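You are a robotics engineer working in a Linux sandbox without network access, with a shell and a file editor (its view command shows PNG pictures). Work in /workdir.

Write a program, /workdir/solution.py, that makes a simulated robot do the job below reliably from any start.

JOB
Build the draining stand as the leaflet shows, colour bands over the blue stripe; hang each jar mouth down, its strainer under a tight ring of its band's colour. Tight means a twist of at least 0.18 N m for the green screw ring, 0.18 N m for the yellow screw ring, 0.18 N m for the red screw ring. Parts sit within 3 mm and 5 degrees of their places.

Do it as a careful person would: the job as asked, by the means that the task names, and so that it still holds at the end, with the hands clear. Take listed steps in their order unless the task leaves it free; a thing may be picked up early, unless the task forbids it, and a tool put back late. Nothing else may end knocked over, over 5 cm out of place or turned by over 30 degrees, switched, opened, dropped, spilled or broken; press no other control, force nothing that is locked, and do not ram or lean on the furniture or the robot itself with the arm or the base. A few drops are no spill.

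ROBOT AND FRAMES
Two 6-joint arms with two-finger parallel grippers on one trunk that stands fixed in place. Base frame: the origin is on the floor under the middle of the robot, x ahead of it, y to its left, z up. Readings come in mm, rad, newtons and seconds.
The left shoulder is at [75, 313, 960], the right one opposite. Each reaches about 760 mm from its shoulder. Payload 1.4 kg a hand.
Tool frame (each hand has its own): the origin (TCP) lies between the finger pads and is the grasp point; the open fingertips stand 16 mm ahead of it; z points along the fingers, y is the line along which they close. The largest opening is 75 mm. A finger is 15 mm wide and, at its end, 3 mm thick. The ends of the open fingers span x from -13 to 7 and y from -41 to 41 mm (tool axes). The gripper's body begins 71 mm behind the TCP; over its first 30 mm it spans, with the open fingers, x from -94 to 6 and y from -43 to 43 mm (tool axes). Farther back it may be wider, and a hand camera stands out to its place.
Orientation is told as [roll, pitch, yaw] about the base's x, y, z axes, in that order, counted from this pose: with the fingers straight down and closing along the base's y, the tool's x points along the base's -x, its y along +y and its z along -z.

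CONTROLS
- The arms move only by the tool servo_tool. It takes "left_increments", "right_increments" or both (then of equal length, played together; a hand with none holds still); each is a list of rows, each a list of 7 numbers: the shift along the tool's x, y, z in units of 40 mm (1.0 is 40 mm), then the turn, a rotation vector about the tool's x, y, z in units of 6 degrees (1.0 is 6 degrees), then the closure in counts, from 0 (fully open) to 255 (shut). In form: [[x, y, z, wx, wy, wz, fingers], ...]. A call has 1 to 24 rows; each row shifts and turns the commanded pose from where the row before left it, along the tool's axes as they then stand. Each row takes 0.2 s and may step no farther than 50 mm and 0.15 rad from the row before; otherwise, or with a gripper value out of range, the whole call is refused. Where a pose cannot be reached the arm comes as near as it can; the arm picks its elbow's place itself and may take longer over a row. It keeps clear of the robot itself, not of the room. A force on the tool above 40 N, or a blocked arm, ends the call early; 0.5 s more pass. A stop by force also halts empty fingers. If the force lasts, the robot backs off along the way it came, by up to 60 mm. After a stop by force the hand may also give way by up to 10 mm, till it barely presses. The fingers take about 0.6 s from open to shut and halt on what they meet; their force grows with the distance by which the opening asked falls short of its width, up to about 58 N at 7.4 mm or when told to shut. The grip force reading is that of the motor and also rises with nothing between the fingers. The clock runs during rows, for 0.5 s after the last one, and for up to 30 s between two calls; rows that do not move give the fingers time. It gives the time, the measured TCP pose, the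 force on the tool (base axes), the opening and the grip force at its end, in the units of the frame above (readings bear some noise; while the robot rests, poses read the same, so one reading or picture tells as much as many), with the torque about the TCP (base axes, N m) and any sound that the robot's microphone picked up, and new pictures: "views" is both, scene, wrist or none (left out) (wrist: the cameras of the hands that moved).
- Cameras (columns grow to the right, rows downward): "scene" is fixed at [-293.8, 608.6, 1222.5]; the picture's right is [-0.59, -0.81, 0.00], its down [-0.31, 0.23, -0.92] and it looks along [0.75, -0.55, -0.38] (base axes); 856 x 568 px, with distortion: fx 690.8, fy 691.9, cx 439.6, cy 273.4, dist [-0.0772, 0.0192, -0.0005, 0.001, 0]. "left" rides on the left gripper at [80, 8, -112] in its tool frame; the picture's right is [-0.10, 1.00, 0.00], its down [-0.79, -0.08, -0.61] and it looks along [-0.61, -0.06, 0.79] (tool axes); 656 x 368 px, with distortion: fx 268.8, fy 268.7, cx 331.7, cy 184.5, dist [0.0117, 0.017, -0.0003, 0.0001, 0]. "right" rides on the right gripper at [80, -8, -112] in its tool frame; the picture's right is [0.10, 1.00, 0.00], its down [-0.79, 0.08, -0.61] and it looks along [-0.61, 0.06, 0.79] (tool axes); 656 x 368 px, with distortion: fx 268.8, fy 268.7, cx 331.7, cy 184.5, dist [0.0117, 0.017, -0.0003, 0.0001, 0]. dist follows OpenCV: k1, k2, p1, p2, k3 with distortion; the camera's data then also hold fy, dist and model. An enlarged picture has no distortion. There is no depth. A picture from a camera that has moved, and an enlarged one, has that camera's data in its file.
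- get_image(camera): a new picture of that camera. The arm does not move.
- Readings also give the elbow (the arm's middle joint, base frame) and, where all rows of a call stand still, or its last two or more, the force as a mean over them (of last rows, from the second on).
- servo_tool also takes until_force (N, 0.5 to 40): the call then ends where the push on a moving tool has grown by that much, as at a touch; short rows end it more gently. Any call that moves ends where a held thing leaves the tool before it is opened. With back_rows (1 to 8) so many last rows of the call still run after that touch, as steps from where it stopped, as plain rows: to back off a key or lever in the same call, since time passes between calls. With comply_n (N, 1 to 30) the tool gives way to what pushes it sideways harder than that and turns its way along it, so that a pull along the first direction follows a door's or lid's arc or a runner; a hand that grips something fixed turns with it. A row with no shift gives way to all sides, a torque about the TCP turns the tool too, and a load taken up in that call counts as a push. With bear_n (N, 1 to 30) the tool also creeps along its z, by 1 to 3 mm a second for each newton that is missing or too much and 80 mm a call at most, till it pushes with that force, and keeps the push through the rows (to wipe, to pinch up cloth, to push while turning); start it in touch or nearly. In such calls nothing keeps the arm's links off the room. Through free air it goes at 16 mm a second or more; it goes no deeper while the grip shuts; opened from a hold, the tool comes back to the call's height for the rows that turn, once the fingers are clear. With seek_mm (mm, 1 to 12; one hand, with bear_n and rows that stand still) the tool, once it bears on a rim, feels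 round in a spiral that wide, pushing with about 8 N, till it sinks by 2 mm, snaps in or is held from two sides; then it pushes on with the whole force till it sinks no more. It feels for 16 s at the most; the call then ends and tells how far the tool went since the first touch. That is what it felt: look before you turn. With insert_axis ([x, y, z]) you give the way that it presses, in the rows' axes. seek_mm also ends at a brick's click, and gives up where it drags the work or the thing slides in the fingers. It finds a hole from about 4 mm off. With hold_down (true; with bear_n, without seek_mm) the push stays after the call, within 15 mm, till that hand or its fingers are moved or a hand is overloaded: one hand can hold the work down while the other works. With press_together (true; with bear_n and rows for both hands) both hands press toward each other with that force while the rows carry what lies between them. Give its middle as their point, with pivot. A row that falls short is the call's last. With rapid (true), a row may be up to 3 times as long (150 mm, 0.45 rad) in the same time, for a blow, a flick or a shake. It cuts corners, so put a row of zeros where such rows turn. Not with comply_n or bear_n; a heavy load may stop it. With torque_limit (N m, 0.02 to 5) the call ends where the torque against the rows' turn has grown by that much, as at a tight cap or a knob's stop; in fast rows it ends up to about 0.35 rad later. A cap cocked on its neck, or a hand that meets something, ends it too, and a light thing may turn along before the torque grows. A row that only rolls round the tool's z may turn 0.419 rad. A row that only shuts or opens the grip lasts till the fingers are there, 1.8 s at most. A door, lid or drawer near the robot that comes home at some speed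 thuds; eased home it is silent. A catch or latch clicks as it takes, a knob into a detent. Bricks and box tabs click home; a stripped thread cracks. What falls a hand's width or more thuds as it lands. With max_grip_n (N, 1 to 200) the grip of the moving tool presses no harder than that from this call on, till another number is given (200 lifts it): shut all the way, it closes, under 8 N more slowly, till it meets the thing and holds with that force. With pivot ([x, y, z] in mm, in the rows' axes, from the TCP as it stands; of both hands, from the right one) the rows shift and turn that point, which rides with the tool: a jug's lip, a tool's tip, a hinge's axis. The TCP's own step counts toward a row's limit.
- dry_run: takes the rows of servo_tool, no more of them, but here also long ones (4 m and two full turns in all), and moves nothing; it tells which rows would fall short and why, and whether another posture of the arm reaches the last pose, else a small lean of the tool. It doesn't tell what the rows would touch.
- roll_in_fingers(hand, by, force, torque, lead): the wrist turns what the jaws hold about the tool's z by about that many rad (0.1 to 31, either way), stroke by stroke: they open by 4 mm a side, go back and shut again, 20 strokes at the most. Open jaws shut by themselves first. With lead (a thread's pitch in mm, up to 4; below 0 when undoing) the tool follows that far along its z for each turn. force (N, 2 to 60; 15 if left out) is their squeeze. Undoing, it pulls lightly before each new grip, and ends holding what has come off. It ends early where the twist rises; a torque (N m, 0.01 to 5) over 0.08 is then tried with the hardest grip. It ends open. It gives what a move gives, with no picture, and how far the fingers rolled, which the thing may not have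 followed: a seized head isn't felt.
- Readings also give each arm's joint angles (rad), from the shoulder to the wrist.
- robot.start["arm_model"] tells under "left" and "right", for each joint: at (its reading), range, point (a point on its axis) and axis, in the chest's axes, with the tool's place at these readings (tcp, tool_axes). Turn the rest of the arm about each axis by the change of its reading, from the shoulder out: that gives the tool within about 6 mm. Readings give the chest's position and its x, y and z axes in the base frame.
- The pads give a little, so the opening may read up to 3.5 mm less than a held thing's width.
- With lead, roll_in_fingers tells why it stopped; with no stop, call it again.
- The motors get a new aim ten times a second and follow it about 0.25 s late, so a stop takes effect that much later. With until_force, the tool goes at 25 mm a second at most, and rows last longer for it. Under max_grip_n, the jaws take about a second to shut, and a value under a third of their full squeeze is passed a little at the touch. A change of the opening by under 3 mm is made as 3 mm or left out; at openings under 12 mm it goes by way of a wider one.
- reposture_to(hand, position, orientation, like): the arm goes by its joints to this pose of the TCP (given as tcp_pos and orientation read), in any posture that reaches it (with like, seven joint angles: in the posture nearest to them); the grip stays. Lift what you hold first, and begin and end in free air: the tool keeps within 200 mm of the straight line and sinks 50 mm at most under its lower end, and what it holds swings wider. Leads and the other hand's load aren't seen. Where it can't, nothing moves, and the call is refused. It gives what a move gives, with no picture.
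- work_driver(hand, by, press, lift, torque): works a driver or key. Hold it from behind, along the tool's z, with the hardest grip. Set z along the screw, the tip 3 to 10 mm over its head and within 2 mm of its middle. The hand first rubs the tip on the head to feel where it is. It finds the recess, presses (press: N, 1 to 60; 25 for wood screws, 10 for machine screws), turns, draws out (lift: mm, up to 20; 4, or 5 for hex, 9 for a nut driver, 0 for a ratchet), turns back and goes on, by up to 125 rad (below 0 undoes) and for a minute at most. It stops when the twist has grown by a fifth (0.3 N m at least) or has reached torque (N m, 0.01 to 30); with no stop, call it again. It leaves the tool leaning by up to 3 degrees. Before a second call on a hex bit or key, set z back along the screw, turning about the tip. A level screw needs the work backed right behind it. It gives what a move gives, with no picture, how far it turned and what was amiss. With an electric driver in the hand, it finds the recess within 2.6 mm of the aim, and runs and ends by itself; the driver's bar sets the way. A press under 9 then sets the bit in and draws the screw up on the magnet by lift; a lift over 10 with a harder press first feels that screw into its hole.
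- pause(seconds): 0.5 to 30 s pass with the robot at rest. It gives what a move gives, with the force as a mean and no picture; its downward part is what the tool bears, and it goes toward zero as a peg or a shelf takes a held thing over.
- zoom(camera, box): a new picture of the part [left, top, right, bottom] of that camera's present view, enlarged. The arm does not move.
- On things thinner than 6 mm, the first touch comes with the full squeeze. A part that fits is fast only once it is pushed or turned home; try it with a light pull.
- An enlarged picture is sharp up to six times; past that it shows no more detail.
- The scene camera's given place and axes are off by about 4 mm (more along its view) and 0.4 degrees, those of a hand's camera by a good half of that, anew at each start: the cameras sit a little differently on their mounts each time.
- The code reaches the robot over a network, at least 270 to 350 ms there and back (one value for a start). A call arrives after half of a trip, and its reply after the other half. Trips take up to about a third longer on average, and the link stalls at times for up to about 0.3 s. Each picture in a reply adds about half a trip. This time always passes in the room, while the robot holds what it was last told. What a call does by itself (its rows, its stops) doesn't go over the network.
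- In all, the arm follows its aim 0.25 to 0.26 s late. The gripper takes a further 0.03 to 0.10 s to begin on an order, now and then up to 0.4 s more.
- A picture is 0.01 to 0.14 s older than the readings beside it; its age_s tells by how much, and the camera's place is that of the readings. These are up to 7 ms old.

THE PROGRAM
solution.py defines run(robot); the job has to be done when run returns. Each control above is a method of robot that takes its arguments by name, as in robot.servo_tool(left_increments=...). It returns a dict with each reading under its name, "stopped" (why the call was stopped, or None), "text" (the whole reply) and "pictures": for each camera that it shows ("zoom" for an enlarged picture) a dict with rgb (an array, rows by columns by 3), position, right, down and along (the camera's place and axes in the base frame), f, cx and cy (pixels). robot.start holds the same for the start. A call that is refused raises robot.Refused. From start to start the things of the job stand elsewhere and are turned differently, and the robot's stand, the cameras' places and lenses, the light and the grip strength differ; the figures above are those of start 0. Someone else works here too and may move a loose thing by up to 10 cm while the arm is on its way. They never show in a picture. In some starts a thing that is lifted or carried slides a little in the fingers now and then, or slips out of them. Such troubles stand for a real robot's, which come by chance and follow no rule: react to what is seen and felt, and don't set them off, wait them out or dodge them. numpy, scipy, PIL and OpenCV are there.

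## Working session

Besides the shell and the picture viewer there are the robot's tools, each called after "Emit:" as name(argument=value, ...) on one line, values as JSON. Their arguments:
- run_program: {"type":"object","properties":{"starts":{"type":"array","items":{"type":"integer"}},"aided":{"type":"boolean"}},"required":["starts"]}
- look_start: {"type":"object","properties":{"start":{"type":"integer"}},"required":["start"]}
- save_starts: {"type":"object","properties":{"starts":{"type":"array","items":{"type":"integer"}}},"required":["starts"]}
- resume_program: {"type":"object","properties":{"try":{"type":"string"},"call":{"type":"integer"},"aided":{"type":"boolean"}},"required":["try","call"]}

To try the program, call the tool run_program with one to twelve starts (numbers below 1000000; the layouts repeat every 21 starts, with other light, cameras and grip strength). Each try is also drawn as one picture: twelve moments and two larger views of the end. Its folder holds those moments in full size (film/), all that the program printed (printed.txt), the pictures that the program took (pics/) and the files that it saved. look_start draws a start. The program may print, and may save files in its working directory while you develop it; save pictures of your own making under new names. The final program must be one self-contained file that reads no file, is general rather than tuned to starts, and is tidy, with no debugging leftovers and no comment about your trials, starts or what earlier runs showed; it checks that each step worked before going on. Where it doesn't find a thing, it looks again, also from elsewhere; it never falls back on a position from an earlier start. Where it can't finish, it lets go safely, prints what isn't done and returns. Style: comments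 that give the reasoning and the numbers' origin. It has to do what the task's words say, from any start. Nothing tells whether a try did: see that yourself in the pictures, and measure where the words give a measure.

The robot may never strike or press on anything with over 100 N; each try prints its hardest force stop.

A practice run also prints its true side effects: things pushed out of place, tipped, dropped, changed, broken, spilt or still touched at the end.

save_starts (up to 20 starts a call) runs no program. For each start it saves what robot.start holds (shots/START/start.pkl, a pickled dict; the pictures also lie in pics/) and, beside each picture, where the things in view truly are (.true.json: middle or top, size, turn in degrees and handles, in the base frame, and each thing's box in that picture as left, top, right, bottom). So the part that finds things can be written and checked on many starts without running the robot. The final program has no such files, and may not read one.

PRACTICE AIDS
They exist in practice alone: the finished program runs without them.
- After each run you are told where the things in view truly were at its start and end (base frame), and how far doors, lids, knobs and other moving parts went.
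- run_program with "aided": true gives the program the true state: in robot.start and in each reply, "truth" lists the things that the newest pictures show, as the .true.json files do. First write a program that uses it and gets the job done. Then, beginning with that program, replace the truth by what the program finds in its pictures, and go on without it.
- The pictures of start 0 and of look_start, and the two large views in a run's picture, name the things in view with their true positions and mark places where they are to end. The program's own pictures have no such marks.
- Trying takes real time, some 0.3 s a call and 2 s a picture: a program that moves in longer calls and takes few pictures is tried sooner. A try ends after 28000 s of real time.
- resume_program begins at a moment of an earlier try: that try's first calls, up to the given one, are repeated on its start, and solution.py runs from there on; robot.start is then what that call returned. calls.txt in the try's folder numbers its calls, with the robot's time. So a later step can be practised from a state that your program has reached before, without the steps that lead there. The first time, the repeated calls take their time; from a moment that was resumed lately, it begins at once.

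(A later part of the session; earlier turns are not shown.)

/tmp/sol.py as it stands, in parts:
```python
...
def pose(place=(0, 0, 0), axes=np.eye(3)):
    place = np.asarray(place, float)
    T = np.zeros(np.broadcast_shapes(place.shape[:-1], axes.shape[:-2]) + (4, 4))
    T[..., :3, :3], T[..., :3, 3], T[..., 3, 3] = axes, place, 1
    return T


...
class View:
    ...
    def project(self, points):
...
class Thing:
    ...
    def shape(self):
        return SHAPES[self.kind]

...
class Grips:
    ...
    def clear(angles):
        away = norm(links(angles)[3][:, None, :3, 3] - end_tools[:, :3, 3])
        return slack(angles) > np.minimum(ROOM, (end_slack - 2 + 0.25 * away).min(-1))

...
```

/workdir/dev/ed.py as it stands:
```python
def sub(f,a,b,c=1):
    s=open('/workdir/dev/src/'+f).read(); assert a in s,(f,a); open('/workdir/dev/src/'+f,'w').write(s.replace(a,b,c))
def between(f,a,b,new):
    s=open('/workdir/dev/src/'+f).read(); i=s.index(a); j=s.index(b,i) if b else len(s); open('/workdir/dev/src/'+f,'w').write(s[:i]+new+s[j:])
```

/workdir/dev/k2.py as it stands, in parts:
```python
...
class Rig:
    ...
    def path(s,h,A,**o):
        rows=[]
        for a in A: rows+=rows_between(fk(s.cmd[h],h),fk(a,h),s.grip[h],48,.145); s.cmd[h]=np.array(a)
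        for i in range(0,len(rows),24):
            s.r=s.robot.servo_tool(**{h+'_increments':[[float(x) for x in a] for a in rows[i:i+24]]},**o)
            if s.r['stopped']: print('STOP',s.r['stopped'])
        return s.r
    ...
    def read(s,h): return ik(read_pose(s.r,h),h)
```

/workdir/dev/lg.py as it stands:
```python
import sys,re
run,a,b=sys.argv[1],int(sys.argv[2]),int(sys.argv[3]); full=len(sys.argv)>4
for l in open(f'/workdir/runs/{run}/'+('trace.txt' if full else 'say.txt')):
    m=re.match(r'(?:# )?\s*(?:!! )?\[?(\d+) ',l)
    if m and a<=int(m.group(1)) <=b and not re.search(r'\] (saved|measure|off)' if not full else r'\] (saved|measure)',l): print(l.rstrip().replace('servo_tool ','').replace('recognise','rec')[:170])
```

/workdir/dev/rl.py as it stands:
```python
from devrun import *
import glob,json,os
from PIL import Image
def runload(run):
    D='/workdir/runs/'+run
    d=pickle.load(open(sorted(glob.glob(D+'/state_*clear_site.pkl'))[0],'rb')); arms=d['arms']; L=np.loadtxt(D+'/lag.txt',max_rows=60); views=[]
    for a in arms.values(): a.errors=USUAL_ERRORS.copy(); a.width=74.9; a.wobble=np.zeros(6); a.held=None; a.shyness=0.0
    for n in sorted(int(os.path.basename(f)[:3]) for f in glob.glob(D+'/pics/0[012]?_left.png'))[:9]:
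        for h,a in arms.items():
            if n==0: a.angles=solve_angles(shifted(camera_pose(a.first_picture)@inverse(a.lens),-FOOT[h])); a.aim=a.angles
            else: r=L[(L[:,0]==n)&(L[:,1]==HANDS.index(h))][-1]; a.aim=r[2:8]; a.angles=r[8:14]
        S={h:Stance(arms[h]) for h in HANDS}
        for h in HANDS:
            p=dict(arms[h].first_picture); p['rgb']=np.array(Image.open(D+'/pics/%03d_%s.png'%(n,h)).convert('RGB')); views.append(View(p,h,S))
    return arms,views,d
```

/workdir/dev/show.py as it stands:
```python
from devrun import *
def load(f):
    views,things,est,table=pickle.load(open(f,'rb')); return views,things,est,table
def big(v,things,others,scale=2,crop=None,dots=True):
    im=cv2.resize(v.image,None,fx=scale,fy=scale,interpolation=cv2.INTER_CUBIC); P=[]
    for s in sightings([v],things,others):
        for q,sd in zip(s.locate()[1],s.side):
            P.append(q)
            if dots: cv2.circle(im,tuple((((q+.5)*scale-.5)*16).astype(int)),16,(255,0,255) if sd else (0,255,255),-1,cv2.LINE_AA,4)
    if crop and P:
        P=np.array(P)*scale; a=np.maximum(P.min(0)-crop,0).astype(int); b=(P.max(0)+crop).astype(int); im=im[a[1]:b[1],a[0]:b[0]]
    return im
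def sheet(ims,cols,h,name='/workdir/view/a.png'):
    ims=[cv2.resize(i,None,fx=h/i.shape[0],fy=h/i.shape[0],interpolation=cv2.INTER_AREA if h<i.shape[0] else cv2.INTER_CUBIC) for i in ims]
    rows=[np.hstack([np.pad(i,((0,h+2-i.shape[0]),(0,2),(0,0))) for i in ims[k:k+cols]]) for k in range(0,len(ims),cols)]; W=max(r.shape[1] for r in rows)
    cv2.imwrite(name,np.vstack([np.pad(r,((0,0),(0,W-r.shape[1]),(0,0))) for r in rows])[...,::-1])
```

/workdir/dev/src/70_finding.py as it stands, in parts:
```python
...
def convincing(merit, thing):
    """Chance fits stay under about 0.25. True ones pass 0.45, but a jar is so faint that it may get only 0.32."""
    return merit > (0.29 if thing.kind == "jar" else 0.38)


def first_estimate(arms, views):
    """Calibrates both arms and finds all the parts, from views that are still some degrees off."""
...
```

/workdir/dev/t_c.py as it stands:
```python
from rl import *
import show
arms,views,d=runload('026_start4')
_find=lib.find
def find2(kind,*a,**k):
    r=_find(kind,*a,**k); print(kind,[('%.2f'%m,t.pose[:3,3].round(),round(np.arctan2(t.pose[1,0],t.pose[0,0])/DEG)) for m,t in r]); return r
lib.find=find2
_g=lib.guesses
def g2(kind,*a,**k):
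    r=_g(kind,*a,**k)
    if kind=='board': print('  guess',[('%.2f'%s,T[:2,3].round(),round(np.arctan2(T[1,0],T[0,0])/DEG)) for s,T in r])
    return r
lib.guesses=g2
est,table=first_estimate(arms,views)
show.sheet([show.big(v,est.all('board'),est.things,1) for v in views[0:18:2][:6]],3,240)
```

```bash
cd /workdir/dev; python - <<'E'
s=open('rl.py').read()
s=s.replace("    for n in sorted(int(os.path.basename(f)[:3]) for f in glob.glob(D+'/pics/0[012]?_left.png'))[:9]:\n","    Ll=L[L[:,1]==0]; still=[0]+[b[0] for a,b in zip(Ll,Ll[1:]) if np.allclose(a[2:8],b[2:8])][:8]\n    for n,pic in zip(still,sorted(int(os.path.basename(f)[:3]) for f in glob.glob(D+'/pics/0[0-5]?_left.png'))[:9]):\n").replace("%03d_%s.png'%(n,h)","%03d_%s.png'%(pic,h)")
open('rl.py','w').write(s)
E
python t_c.py | cut -c1-200
```

```text
  guess [('0.69', array([ 418., -172.]), 89)]
  guess [('0.76', array([ 418., -172.]), 89), ('0.52', array([408., 438.]), 94), ('0.21', array([ 598., -142.]), 106)]
board [('0.69', array([ 411., -172.,  735.]), 90), ('0.36', array([407., 450., 735.]), 91)]
dish [('0.73', array([407., 143., 735.]), 80)]
bar [('0.60', array([411., 535., 755.]), 0)]
ring [('0.74', array([539., 308., 748.]), -5)]
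ring [('0.64', array([309., 423., 747.]), 1)]
ring [('0.80', array([400., 423., 748.]), -6)]
leg [('0.46', array([504., 425., 776.]), 96), ('0.43', array([503., 364., 776.]), 92)]
  guess [('0.75', array([ 418., -172.]), 89), ('0.51', array([408., 428.]), 94), ('0.21', array([ 598., -142.]), 106)]
board [('0.85', array([ 412., -170.,  735.]), 90), ('0.35', array([408., 450., 735.]), 91)]
dish [('0.78', array([407., 143., 735.]), 80)]
bar [('0.74', array([410., 534., 755.]), 0)]
ring [('0.76', array([539., 308., 745.]), -2)]
ring [('0.67', array([310., 422., 747.]), -8)]
ring [('0.82', array([401., 423., 746.]), -12)]
leg [('0.52', array([504., 424., 776.]), 96), ('0.52', array([503., 364., 776.]), 92)]
  guess [('0.51', array([408., 428.]), 94), ('0.17', array([228., 398.]), 102)]
board [('0.45', array([410., 448., 735.]), 90)]
leaflet [('0.70', array([745., 114., 735.]), -76)]
cloth [('1.00', array([ 591., -449.,  735.]), 13)]
jar [('0.62', array([556., 214., 781.]), -5), ('0.59', array([ 293., -131.,  796.]), -3), ('0.51', array([395., -88., 796.]), 3)]
strainer [('0.76', array([ 298., -228.,  754.]), 0), ('0.70', array([275., -58., 753.]), 0), ('0.68', array([ 439., -373.,  745.]), 0)]
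```

View /workdir/view/a.png

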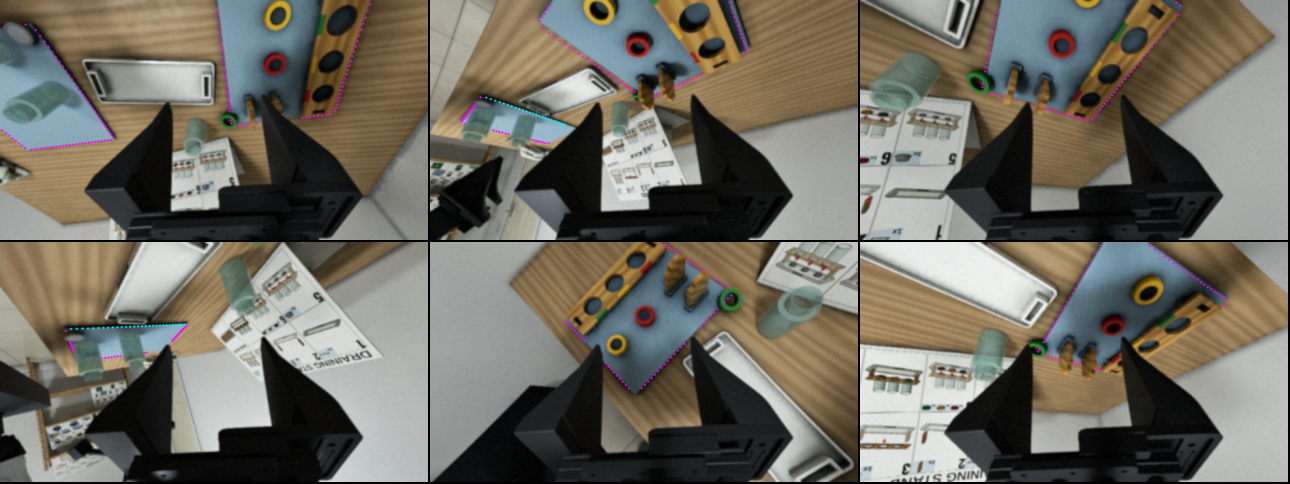

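```bash
cd /workdir/dev; python - <<'E'
from ed import *
between('70_finding.py','def convincing(','def first_estimate(','''def convincing(merit, thing):
    """Chance fits stay under about 0.25 and true ones pass 0.45. But a jar is so faint that it may get only 0.32, and
    so may a board, whose edges hide behind what lies on it; nothing else is like a board, though."""
    return merit > {"jar": 0.29, "board": 0.2}.get(thing.kind, 0.38)


''')
E
cat > t_c2.py <<'E'
from rl import *
_find=lib.find
log=[]
def find2(kind,*a,**k):
    r=_find(kind,*a,**k); log.append((kind,[m for m,t in r])); return r
lib.find=find2
for run in sys.argv[1:]:
    log.clear(); arms,views,d=runload(run); est,table=first_estimate(arms,views)
    m={}
    for k,v in log: m.setdefault(k,[]).append(min(v) if v else 0)
    print(run,' '.join('%s %s'%(k[:4],','.join('%.0f'%(100*x) for x in v)) for k,v in m.items()),'| z',[int(round(t.pose[2,3])) for t in est.things if t.kind in('bar','leg','ring')],flush=True)
E
R=($(cd ../runs; ls -d 022_start* 026_start*)); (python t_c2.py ${R[@]:0:12} > /tmp/a.txt 2>&1 & python t_c2.py ${R[@]:12} > /tmp/b.txt 2>&1; wait); cat /tmp/a.txt /tmp/b.txt
```

```text
022_start0 boar 46,82 dish 65,73 bar 49,83 ring 78,85,89,82,80,93 leg 51,66 leaf 82 clot 100 jar 45 stra 68 | z [765, 743, 753, 753, 785, 785]
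022_start10 boar 43,70 dish 69,68 bar 49,84 ring 88,85,87,92,83,89 leg 46,56 leaf 84 clot 100 jar 50 stra 67 | z [765, 743, 753, 753, 785, 786]
022_start11 boar 41,67 dish 67,69 bar 43,86 ring 87,88,88,91,79,94 leg 49,63 leaf 73 clot 100 jar 59 stra 36 | z [765, 753, 753, 753, 786, 786]
022_start12 boar 44,68 dish 78,81 bar 48,82 ring 58,61,83,73,77,86 leg 41,44 leaf 83 clot 100 jar 39 stra 50 | z [765, 751, 753, 753, 785, 785]
022_start13 boar 45,65 dish 63,64 bar 55,87 ring 89,84,91,97,90,98 leg 59,70 leaf 75 clot 100 jar 46 stra 41 | z [765, 753, 753, 753, 785, 785]
022_start14 boar 53,77 dish 62,62 bar 48,79 ring 77,73,84,75,76,89 leg 52,55 leaf 80 clot 100 jar 38 stra 72 | z [765, 743, 753, 753, 785, 786]
022_start16 boar 42,64 dish 73,76 bar 51,82 ring 74,69,80,79,73,90 leg 38,58 leaf 85 clot 100 jar 57 stra 36 | z [765, 753, 753, 753, 786, 785]
022_start2 boar 46,63 dish 73,81 bar 50,84 ring 72,66,85,74,79,90 leg 42,50 leaf 86 clot 100 jar 48 stra 49 | z [765, 743, 753, 753, 785, 785]
022_start3 boar 51,74 dish 66,67 bar 52,83 ring 80,82,87,81,80,91 leg 44,61 leaf 78 clot 100 jar 43 stra 42 | z [765, 743, 753, 753, 786, 786]
022_start6 boar 58,78 dish 60,64 bar 44,73 ring 78,69,80,83,73,84 leg 45,49 leaf 77 clot 100 jar 51 stra 33 | z [765, 743, 753, 753, 785, 785]
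022_start8 boar 50,69 dish 63,67 bar 65,87 ring 83,87,90,91,92,99 leg 58,69 leaf 84 clot 100 jar 55 stra 85 | z [765, 743, 753, 753, 785, 785]
022_start9 boar 51,70 dish 72,77 bar 47,74 ring 75,54,86,80,71,87 leg 43,46 leaf 81 clot 100 jar 36 stra 67 | z [765, 743, 753, 753, 785, 785]
026_start0 boar 47,82 dish 67,73 bar 48,83 ring 77,84,88,78,81,94 leg 50,66 leaf 84 clot 100 jar 46 stra 73 | z [765, 743, 753, 753, 785, 785]
026_start1 boar 47,65 dish 73,78 bar 52,86 ring 83,76,88,81,80,93 leg 47,66 leaf 84 clot 100 jar 53 stra 78 | z [765, 753, 753, 753, 786, 785]
026_start10 boar 46,69 dish 68,68 bar 49,84 ring 87,84,85,94,84,89 leg 44,57 leaf 83 clot 100 jar 53 stra 77 | z [765, 743, 753, 753, 785, 786]
026_start12 boar 46,70 dish 78,81 bar 48,83 ring 57,61,83,71,76,85 leg 41,45 leaf 83 clot 100 jar 39 stra 51 | z [765, 751, 753, 753, 785, 785]
026_start14 boar 54,77 dish 62,61 bar 49,80 ring 74,74,86,76,76,91 leg 51,55 leaf 79 clot 100 jar 39 stra 72 | z [765, 743, 753, 753, 785, 786]
026_start16 boar 44,64 dish 74,75 bar 49,83 ring 73,69,81,82,72,91 leg 38,59 leaf 82 clot 100 jar 55 stra 37 | z [765, 753, 753, 753, 786, 786]
026_start2 boar 46,64 dish 73,79 bar 50,84 ring 71,65,83,75,77,90 leg 42,52 leaf 88 clot 100 jar 53 stra 41 | z [765, 743, 753, 753, 785, 785]
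026_start3 boar 48,73 dish 67,66 bar 54,82 ring 80,82,88,83,79,92 leg 45,61 leaf 77 clot 100 jar 43 stra 42 | z [765, 743, 753, 753, 786, 785]
026_start4 boar 36,65 dish 73,79 bar 41,79 ring 73,72,78,78,76,84 leg 38,55 leaf 77 clot 100 jar 51 stra 67 | z [765, 750, 753, 753, 786, 785]
026_start5 boar 42,61 dish 79,88 bar 61,90 ring 93,88,90,91,85,95 leg 51,68 leaf 83 clot 100 jar 52 stra 69 | z [765, 753, 753, 753, 785, 785]
026_start6 boar 59,77 dish 61,64 bar 50,72 ring 79,66,79,83,75,84 leg 43,47 leaf 80 clot 100 jar 51 stra 35 | z [765, 743, 753, 753, 785, 785]
026_start8 boar 50,69 dish 61,66 bar 68,87 ring 82,88,90,92,92,99 leg 59,69 leaf 84 clot 100 jar 55 stra 86 | z [765, 743, 753, 753, 785, 785]
```

```bash
cd /workdir/dev; grep "measure\|placed\|rec " ../runs/026_start8/say.txt | awk -F'[][ ]' '$2>=955 && $2<=990' | cut -c1-260; grep VERDICT ../runs/026_start8/say.txt | cut -c1-600; python lg.py 026_start12 760 950 | cut -c1-140
```

```text
[961 1578s] measure l:capp 121 60% (0.0 -0.9 c1) r:capp 19 26% (1.3 -0.2 c1) r:bar 95 20% (0.0 -0.1 c0)  wob [ 0.3 -0.5  0.1 -0.  -0.   0. ] [-0.3  0.5 -0.1  0.   0.   0. ]
[966 1584s] measure l:capp 156 57% (0.2 0.0 c1) r:capp 154 5% (0.3 -1.0 c2) r:bar 66 5% (0.1 0.5 c0)  wob [ 0.4 -0.6  0.1 -0.1  0.   0. ] [-0.4  0.6 -0.2  0.1  0.   0.1]
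[989 1610s] measure l:capp 117 15% (0.3 -0.6 c3) l:bar 27 0% (4.6 1.7 c14) r:capp 174 34% (0.2 -1.6 c3) r:bar 54 20% (1.5 4.6 c4)  wob [ 0.9  0.5 -0.4 -0.  -0.1  0.1] [-0.7 -0.2 -0.3  0.1  0.  -0. ]
[989 1610s] placed [-4.3 -3.6  4.3 -1.2  1.6  0.1]
[1058 1719s] VERDICT [('bar', [0.0, 0.0, 811.0], 0), ('leg', [123.2, -0.6, 780.0], 0), ('leg', [-124.2, 1.5, 780.0], 0), ('jar', [-73.1, -0.8, 848.0], 180), ('strainer', [75.1, 0.9, 801.0], 180), ('jar', [75.1, 0.9, 848.0], 180), ('strainer', [-73.1, -0.8, 801.0], 180), ('jar', [1.0, 0.1, 848.0], 180), ('strainer', [0.0, 0.0, 801.0], 180), ('green', [-73.1, -0.8, 800.0], 180), ('yellow', [1.0, 0.1, 800.0], 180), ('red', [75.1, 0.9, 800.0], 180)]
[776 1237s] short 2.7720619656109875
[783 1244s] rec strainer [ 395. -133.  842.] merit 0.77 [-0.3 -0.4  0.1  0.  -0.8  0. ]
[786 1246s] placed [ 0.  -1.   0.7 -0.   0.   0.3]
[786 1246s] >> put ring
[786 1246s] >> pick left ring ring
[786 1246s] pick left ring 46 0.8521951910177803 15.955537655369133
[795 1270s] rec ring [332. 333. 751.] merit 0.84 [-0.3 -0.3  0.1 -0.4 -0.8 -0.7]
[805 1284s] rec ring held merit 0.80 [ 0.7 -0.1  0.  -0.   0.3 -0.1]
[812 1308s] rec ring held merit 0.84 [ 0.8 -0.  -0.1 -0.1  0.2 -0.1]
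[812 1308s] rec jar [ 395. -134.  796.] merit 0.43 [ 3.1  1.   0.   0.   0.  -0.1]
[812 1308s] rec strainer [ 398. -132.  842.] merit 0.82 [-2.5 -1.5 -0.6  0.1  0.   0.2]
[829 1328s] short 0.29145084006120214
[835 1334s] rec ring [ 395. -133.  849.] merit 0.98 [ 1.2  0.8  5.8  0.1  0.6 -0.5]
[835 1334s] rec jar [ 395. -133.  796.] merit 0.38 [ 1.7  1.8 -0.2 -0.  -0.   0.1]
[835 1334s] rec ring [ 398. -130.  855.] merit 1.01 [-1.7 -1.8  0.   0.3 -0.2 -0.1]
[837 1336s] placed [ 0.7  0.5 -4.9 -0.5 -0.5  0.7]
[837 1336s] XX cap_jar Mishap("the ring doesn't sit in its place")
[837 1336s] >> recover the ring doesn't sit in its place
[840 1341s] >> hang_jar green
[840 1341s] >> cap_jar green
[840 1341s] >> put ring
[840 1341s] >> pick right ring ring
[840 1341s] pick right ring 46 0.5001584806429589 5.799870440527658
[849 1366s] rec ring [ 396. -132.  854.] merit 0.87 [ 0.1  0.3 -4.9  0.   0.   0.2]
[864 1386s] rec ring held merit 0.96 [-0.1 -0.1  0.5 -0.  -0.2  0. ]
[870 1400s] rec ring held merit 0.69 [ 0.4 -0.1 -0.5  0.   0.   0. ]
[870 1400s] rec jar [ 397. -132.  796.] merit 0.29 [-0.7 -1.6  8.   9.9 -5.3 -2.7]
[870 1400s] rec strainer [ 393. -140.  849.] merit 0.18 [-3.7 -6.1  0.4  1.6 -0.2  0.8]
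[870 1400s] XX put Lost("the strainer isn't where it was")
[870 1400s] >> recover the strainer isn't where it was
[879 1417s] rec strainer [ 393. -140.  849.] merit 0.20 [ 0.7 -1.3 -0.6  0.1 -0.1 -0. ]
[885 1429s] rec jar [ 396. -133.  804.] merit 0.28 [-3.   0.  -0.9  0.7 -1.2 -0.9]
[885 1429s] >> find_again jar
[885 1429s] >> hunt jar jade
[897 1455s] seek jar 0.31 [ 393. -211.  805.] [(0.39, array([ 384., -200.,  801.]))]
[903 1468s] rec strainer [ 393. -213.  844.] merit 0.25 [ 8.9 -2.3  1.  -1.1  0.3 -0.9]
[903 1468s] >> find_again strainer
[903 1468s] >> hunt strainer steel
[928 1521s] seek strainer 0.20 [388. -98. 752.] []
[942 1557s] >> hang_jar green
[942 1557s] >> cap_jar green
[942 1557s] >> put jar
[942 1557s] >> stow right
[942 1557s] >> put ring
[945 1570s] XX put Mishap('the right hand has met something')
[945 1570s] >> recover the right hand has met something
[948 1575s] >> hang_jar green
[948 1575s] >> cap_jar green
[948 1575s] >> put jar
[948 1575s] >> stow right
[948 1575s] >> put ring
[949 1578s] XX put Mishap('the right hand has met something')
[949 1578s] >> recover the right hand has met something
```

```bash
cd /workdir/dev; ls ../runs/026_start12/*.jpg | awk -F/ '{print $NF}' | awk '{n=substr($0,2,4)+0; if(n>=812&&n<=945)print}' | tr '\n' ' '; python - <<'E'
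from show import *
D='/workdir/runs/026_start12/'
import glob
ims=[]
for f in ('r0835rin','m0837','r0849rin','r0864rin','r0870jar'):
    views,things,est,table=load(D+f+'.pkl')
    for v in views:
        if f[0]=='m': ims.append(big(v,things[:1],est.things,1,60)); continue
        c=v.project(np.array([396,-133,830.])).astype(int); im=big(v,things,est.things,3); c=np.clip(c*3,200,np.array(im.shape[1::-1])-200)
        ims.append(im[c[1]-200:c[1]+200,c[0]-200:c[0]+200])
sheet(ims,5,255)
E
grep "measure" ../runs/026_start12/say.txt | awk -F'[][ ]' '$2>=812 && $2<=870' | cut -c1-260
```

```text
m0814l.jpg m0817l.jpg m0837l.jpg m0852l.jpg m0852r.jpg r0812jarl.jpg r0812rinl.jpg r0812strl.jpg r0835jarl.jpg r0835rinl.jpg r0849rinl.jpg r0849rinr.jpg r0864rinr.jpg r0870jarl.jpg r0870jarr.jpg r0870rinl.jpg r0870rinr.jpg r0870strl.jpg r0870strr.jpg r0879strl.jpg r0879strr.jpg r0885jarl.jpg r0885jarr.jpg r0903strl.jpg r0903strr.jpg s0897jar0.jpg s0897jar1.jpg s0928str0.jpg s0928str1.jpg [814 1310s] measure l:ring 60 88% (0.1 -0.2 c0) l:jar 43 79% (0.8 0.5 c1) l:stra 48 69% (0.1 0.0 c0)  wob [ 0.   0.   0.2  0.  -0.   0. ]
[817 1313s] measure l:ring 60 78% (0.0 -0.2 c0) l:jar 33 52% (0.8 0.0 c1) l:stra 45 44% (0.1 -0.6 c0)  wob [-0.1 -0.3  0.1 -0.   0.  -0. ]
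[837 1336s] measure l:ring 64 23% (0.1 0.7 c0) l:jar 39 49% (0.4 0.1 c0) l:stra 31 48% (0.0 -0.7 c0)  wob [-0.1 -0.1  0.  -0.   0.  -0. ]
[852 1368s] measure r:ring 91 85% (0.0 -0.0 c0) l:ring 93 66% (0.0 -0.5 c0)  wob [ 0.1  0.1  0.1  0.  -0.  -0. ] [-0.1 -0.1 -0.1 -0.   0.  -0. ]
```

View /workdir/view/a.png

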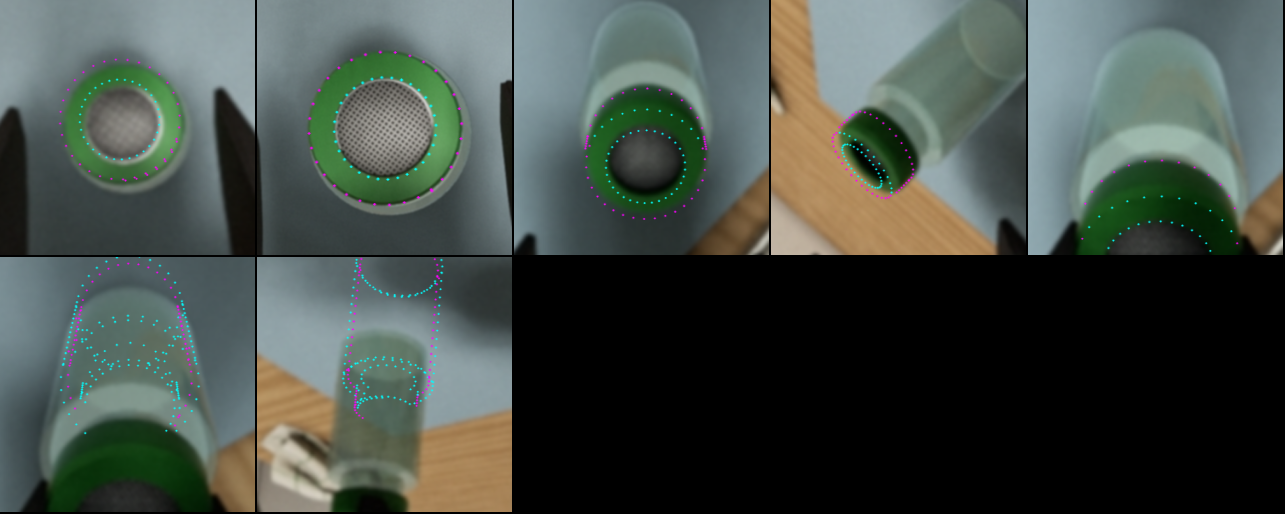

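```bash
cd /workdir/dev; python - <<'E'
from show import *
D='/workdir/runs/026_start8/'
ims=[]
for f in ('m0966','m0989'):
    views,things,est,table=load(D+f+'.pkl')
    for v in views: ims.append(big(v,things,est.things,1)); print(v.size,v.focal)
sheet(ims,2,360)
E
for r in ../runs/026_*; do echo -n "$(basename $r | cut -c10-): "; grep "measure" $r/say.txt | python3 -c "
import sys,re,numpy as np
L=sys.stdin.readlines(); h={'l':[],'r':[]}; blind=0
for l in L:
    m=re.findall(r'([lr]):(\w+) (\d+) (\d+)%',l)
    for a,k,n,p in m: h[a].append(int(p))
    blind+= len({x[1] for x in m})>1 and len({x[0] for x in m})==1
print([np.percentile(h[a],[10,50]).round().tolist() for a in 'lr'],'blind',blind,'of',len(L))"; done
```

```text
[656 373] [836.1 836.1]
[656 373] [931.7 931.7]
[656 373] [583.6 583.6]
[656 373] [675.1 675.1]
0: [[7.0, 32.0], [9.0, 37.0]] blind 0 of 81
1: [[6.0, 29.0], [12.0, 44.0]] blind 0 of 66
10: [[14.0, 48.0], [17.0, 51.0]] blind 0 of 76
12: [[16.0, 44.0], [9.0, 40.0]] blind 3 of 63
14: [[5.0, 34.0], [6.0, 38.0]] blind 0 of 76
16: [[9.0, 39.0], [14.0, 48.0]] blind 0 of 70
2: [[10.0, 36.0], [6.0, 42.0]] blind 0 of 58
3: [[7.0, 36.0], [14.0, 44.0]] blind 0 of 77
4: [[9.0, 37.0], [10.0, 44.0]] blind 0 of 37
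5: [[5.0, 35.0], [10.0, 37.0]] blind 0 of 69
6: [[7.0, 32.0], [13.0, 46.0]] blind 0 of 77
8: [[4.0, 41.0], [8.0, 42.0]] blind 0 of 74
```

View /workdir/view/a.png

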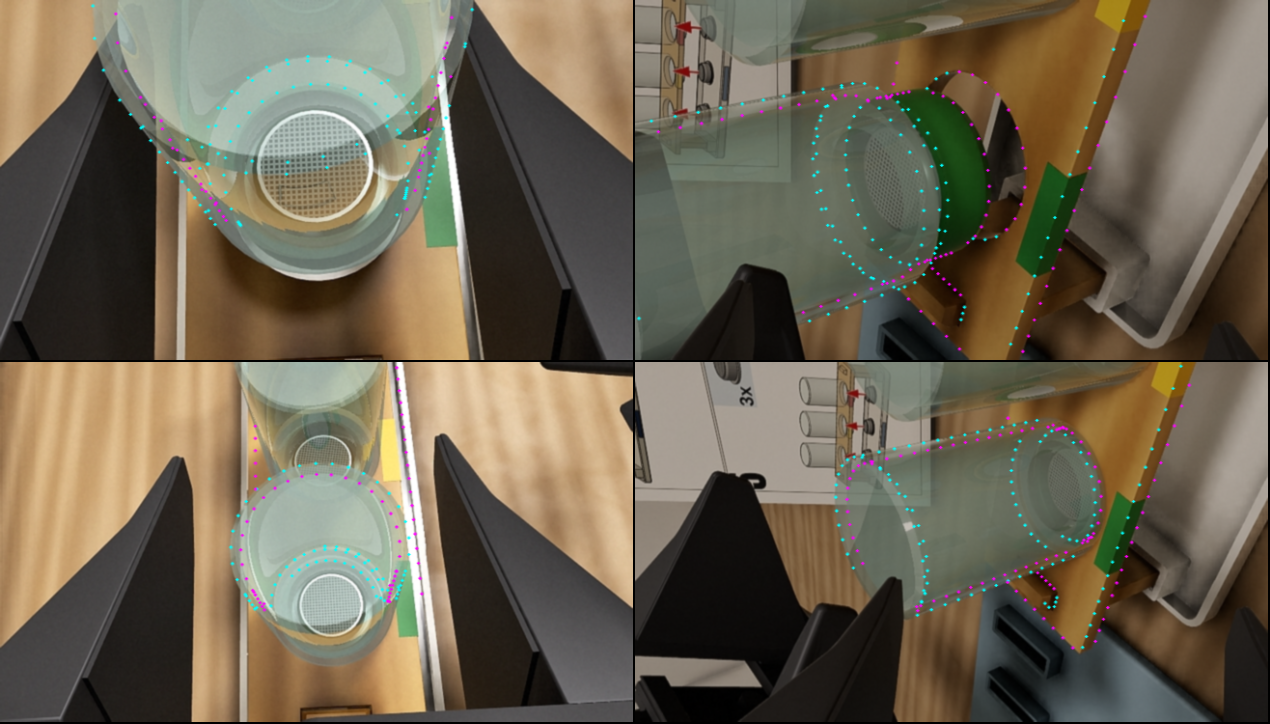

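```bash
cd /workdir/dev; x(){ n=$(grep "XX\|recover" ../runs/026_start$1/say.txt | sed -n "$2p" | sed 's/\[\([0-9]*\).*/\1/'); echo "--- start $1 @$n"; python lg.py 026_start$1 $((n-$3)) $((n+$4)) | cut -c1-125; }; x 0 1 30 50; x 3 1 25 55; x 6 1 22 25; x 10 1 22 25; x 1 1 20 12; x 8 1 15 25
```

```text
--- start 0 @47
[20 59s] stock [('dish', 'whi', [545, 87, 735]), ('bar', 'woo', [518, 488, 765]), ('ring', 'gre', [345, 223, 743]), ('ring', 
[20 59s] >> look_closer
[27 104s] seek jar 0.46 [650. -50. 763.] [(0.35, array([651., -57., 761.]))]
[27 104s] >> clear_site
[27 104s] >> pick left jar jar
[27 104s] pick left jar 38.0 2.3669721459748896 51.55879541162902
[35 131s] rec jar [651. -57. 761.] merit 0.40 [-2.2 -3.4  1.1 -3.   0.1 -3.5]
[47 148s] XX pick Mishap('the left hand has met something')
[47 148s] >> recover the left hand has met something
[51 155s] >> clear_site
[51 155s] >> pick left jar jar
[51 155s] pick left jar 38.0 2.716724068279952 52.88971259736727
[55 166s] rec jar [648. -60. 763.] merit 0.20 [ 1.6 -2.4  0.1  0.   0.  -0.1]
[55 166s] XX pick Lost("the jar isn't where it was")
[55 166s] >> recover the jar isn't where it was
[66 186s] rec jar [648. -60. 763.] merit 0.20 [-0.7 -0.8  0.  -0.  -0.   0. ]
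[66 186s] >> find_again jar
[66 186s] >> hunt jar jade
[78 208s] seek jar 0.54 [722.  18. 763.] [(0.56, array([721.,  16., 763.]))]
[78 208s] >> clear_site
[78 208s] >> pick left jar jar
[78 208s] pick left jar 38.0 2.8835049940688444 59.393636284357996
[83 224s] rec jar [721.  16. 763.] merit 0.73 [-0.3  1.3 -0.  -0.   0.  -0.2]
--- start 3 @738
[716 1192s] rec capped jar [501.  37. 848.] merit 0.63 [ 2.5  0.9 -1.   1.1 -0.2 -0.5]
[719 1195s] placed [-2.3 -0.8  1.4 -1.   0.6  0.6]
[719 1195s] >> hang_jar green
[719 1195s] >> cap_jar green
[719 1195s] >> put jar
[719 1195s] ways inf 2.401301651351617
[719 1195s] >> pick right jar jar
[719 1195s] pick right jar 56.0 0.7331856199502601 42.000000000002224
[723 1209s] rec jar [ 688. -145.  763.] merit 0.43 [ 0.4  0.6  0.  -0.  -0.   0.1]
[738 1229s] rec jar held merit 0.53 [ -1.3  -0.3 -23.4  -0.5 -25.4  -0.3]
[738 1229s] XX pick Mishap('the jar has slid in the fingers')
[738 1229s] >> recover the jar has slid in the fingers
[742 1237s] >> hang_jar green
[742 1237s] >> cap_jar green
[742 1237s] >> put jar
[742 1237s] ways inf 2.179313720409849
[742 1237s] >> put jar
[745 1246s] rec jar held merit 0.61 [ 0.3 -0.  -0.1 -0.  -0.5  0.3]
[757 1261s] short -0.26581734074454744
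[763 1268s] rec jar [ 410. -300.  773.] merit 0.62 [-3.8 -0.6 -0.   0.   0.   0. ]
[765 1270s] placed [ 3.8  0.5 -0.   0.  -0.   0.2]
[765 1270s] >> pick right jar jar
[765 1270s] pick right jar 56.0 0.5388892351319935 29.976121916811397
[769 1276s] rec jar [ 406. -300.  773.] merit 0.61 [-1.3  0.7  0.1  0.   0.  -0.3]
[778 1289s] rec jar held merit 0.65 [ 1.  -0.3  1.6 -0.1  0.1 -0.4]
[782 1301s] rec jar held merit 0.75 [ 0.  -0.1 -0.4  0.   0.2  0.1]
--- start 6 @768
[751 1203s] short 0.6828345069668558
[757 1210s] rec jar [ 425. -150.  796.] merit 0.73 [ 0.9 -1.3  0.1  0.   0.  -0.1]
[759 1212s] placed [-0.5  1.7 -0.   0.  -0.   0. ]
[759 1212s] >> put strainer
[759 1212s] >> pick right strainer strainer
[759 1212s] pick right strainer 38 0.9767751460928324 40.06049676561747
[768 1231s] rec strainer [ 659. -184.  749.] merit 0.22 [-0.5 -1.8 -0.  -0.1  2.9 -0.3]
[768 1231s] XX pick Lost("the strainer isn't where it was")
[768 1231s] >> recover the strainer isn't where it was
[778 1252s] rec strainer [ 659. -184.  749.] merit 0.31 [ 4.   0.2 -3.5  0.3 -0.6  0.2]
[778 1252s] >> find_again strainer
[778 1252s] >> hunt strainer steel
[790 1274s] seek strainer 0.63 [ 730. -252.  741.] [(0.9, array([ 731., -252.,  742.]))]
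[790 1274s] >> hang_jar green
[790 1274s] >> cap_jar green
[790 1274s] >> put strainer
[790 1274s] >> pick right strainer strainer
[790 1274s] pick right strainer 38 1.6290700816530737 48.0001730016316
--- start 10 @519
[502 864s] rec jar [ 395. -225.  796.] merit 0.69 [ 0.   0.1 -0.  -0.  -0.  -0.1]
[504 866s] placed [ 0.1 -0.3  0.   0.   0.  -0.1]
[504 866s] >> put strainer
[504 866s] >> pick right strainer strainer
[504 866s] pick right strainer 38 0.4742661006938323 0.0004426287346813189
[508 875s] rec strainer [336.  72. 742.] merit 0.98 [-0.1  0.8  0.9  0.1  0.  -0.6]
[519 891s] XX pick Lost("the strainer isn't where it was")
[519 891s] >> recover the strainer isn't where it was
[532 915s] rec strainer [336.  73. 742.] merit 0.17 [-3.9 -2.   0.2  0.  -0.   0.2]
[532 915s] >> find_again strainer
[532 915s] >> hunt strainer steel
[544 939s] seek strainer 0.87 [348. 133. 742.] [(0.89, array([347., 131., 743.]))]
[544 939s] >> hang_jar yellow
[544 939s] >> cap_jar yellow
[544 939s] >> put strainer
[544 939s] >> pick right strainer strainer
[544 939s] pick right strainer 38 0.509379409578763 17.81509355732849
--- start 1 @145
[130 255s] rec bar [403. 434. 765.] merit 0.89 [-0.1  1.1  0.2 -0.  -0.   0.2]
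[139 267s] rec bar held merit 0.98 [-6.8 -0.1 -1.3 -0.   0.7 -0. ]
[145 284s] rec bar held merit 0.72 [ 1.6  0.2  2.  -0.  10.7  0.1]
[145 284s] XX put Mishap('the bar has slid in the fingers')
[145 284s] >> recover the bar has slid in the fingers
[148 289s] >> put bar
[155 305s] rec bar held merit 0.81 [ 0.1  0.1 -0.2 -0.  -0.4 -0. ]
[155 305s] rec leg [395. -88. 781.] merit 0.71 [-0.1  0.2  0.5 -0.1  0.   0.1]
[155 305s] rec leg [398. 159. 781.] merit 0.71 [ 0.4  0.9  0.  -0.  -0.   3.2]
--- start 8 @167
[157 296s] short 1.0114881681869292
[164 304s] rec leg [531. -82. 780.] merit 0.86 [ 0.3 -0.9  0.3 -0.   0.  -0.1]
[167 306s] placed [-0.8 -0.1 -0.5  0.2 -0.3  0. ]
[167 306s] >> recover a leg has left its socket
[171 314s] >> put leg
[171 314s] >> pick left leg leg
[171 314s] pick left leg 10 0.3009714917534691 11.998638336143022
[176 326s] rec leg [550. 169. 779.] merit 0.76 [-2.3 -1.4  0.   0.   0.   0.1]
[190 344s] rec leg held merit 0.97 [ 1.  -0.   0.2  0.  -2.   0.1]
```

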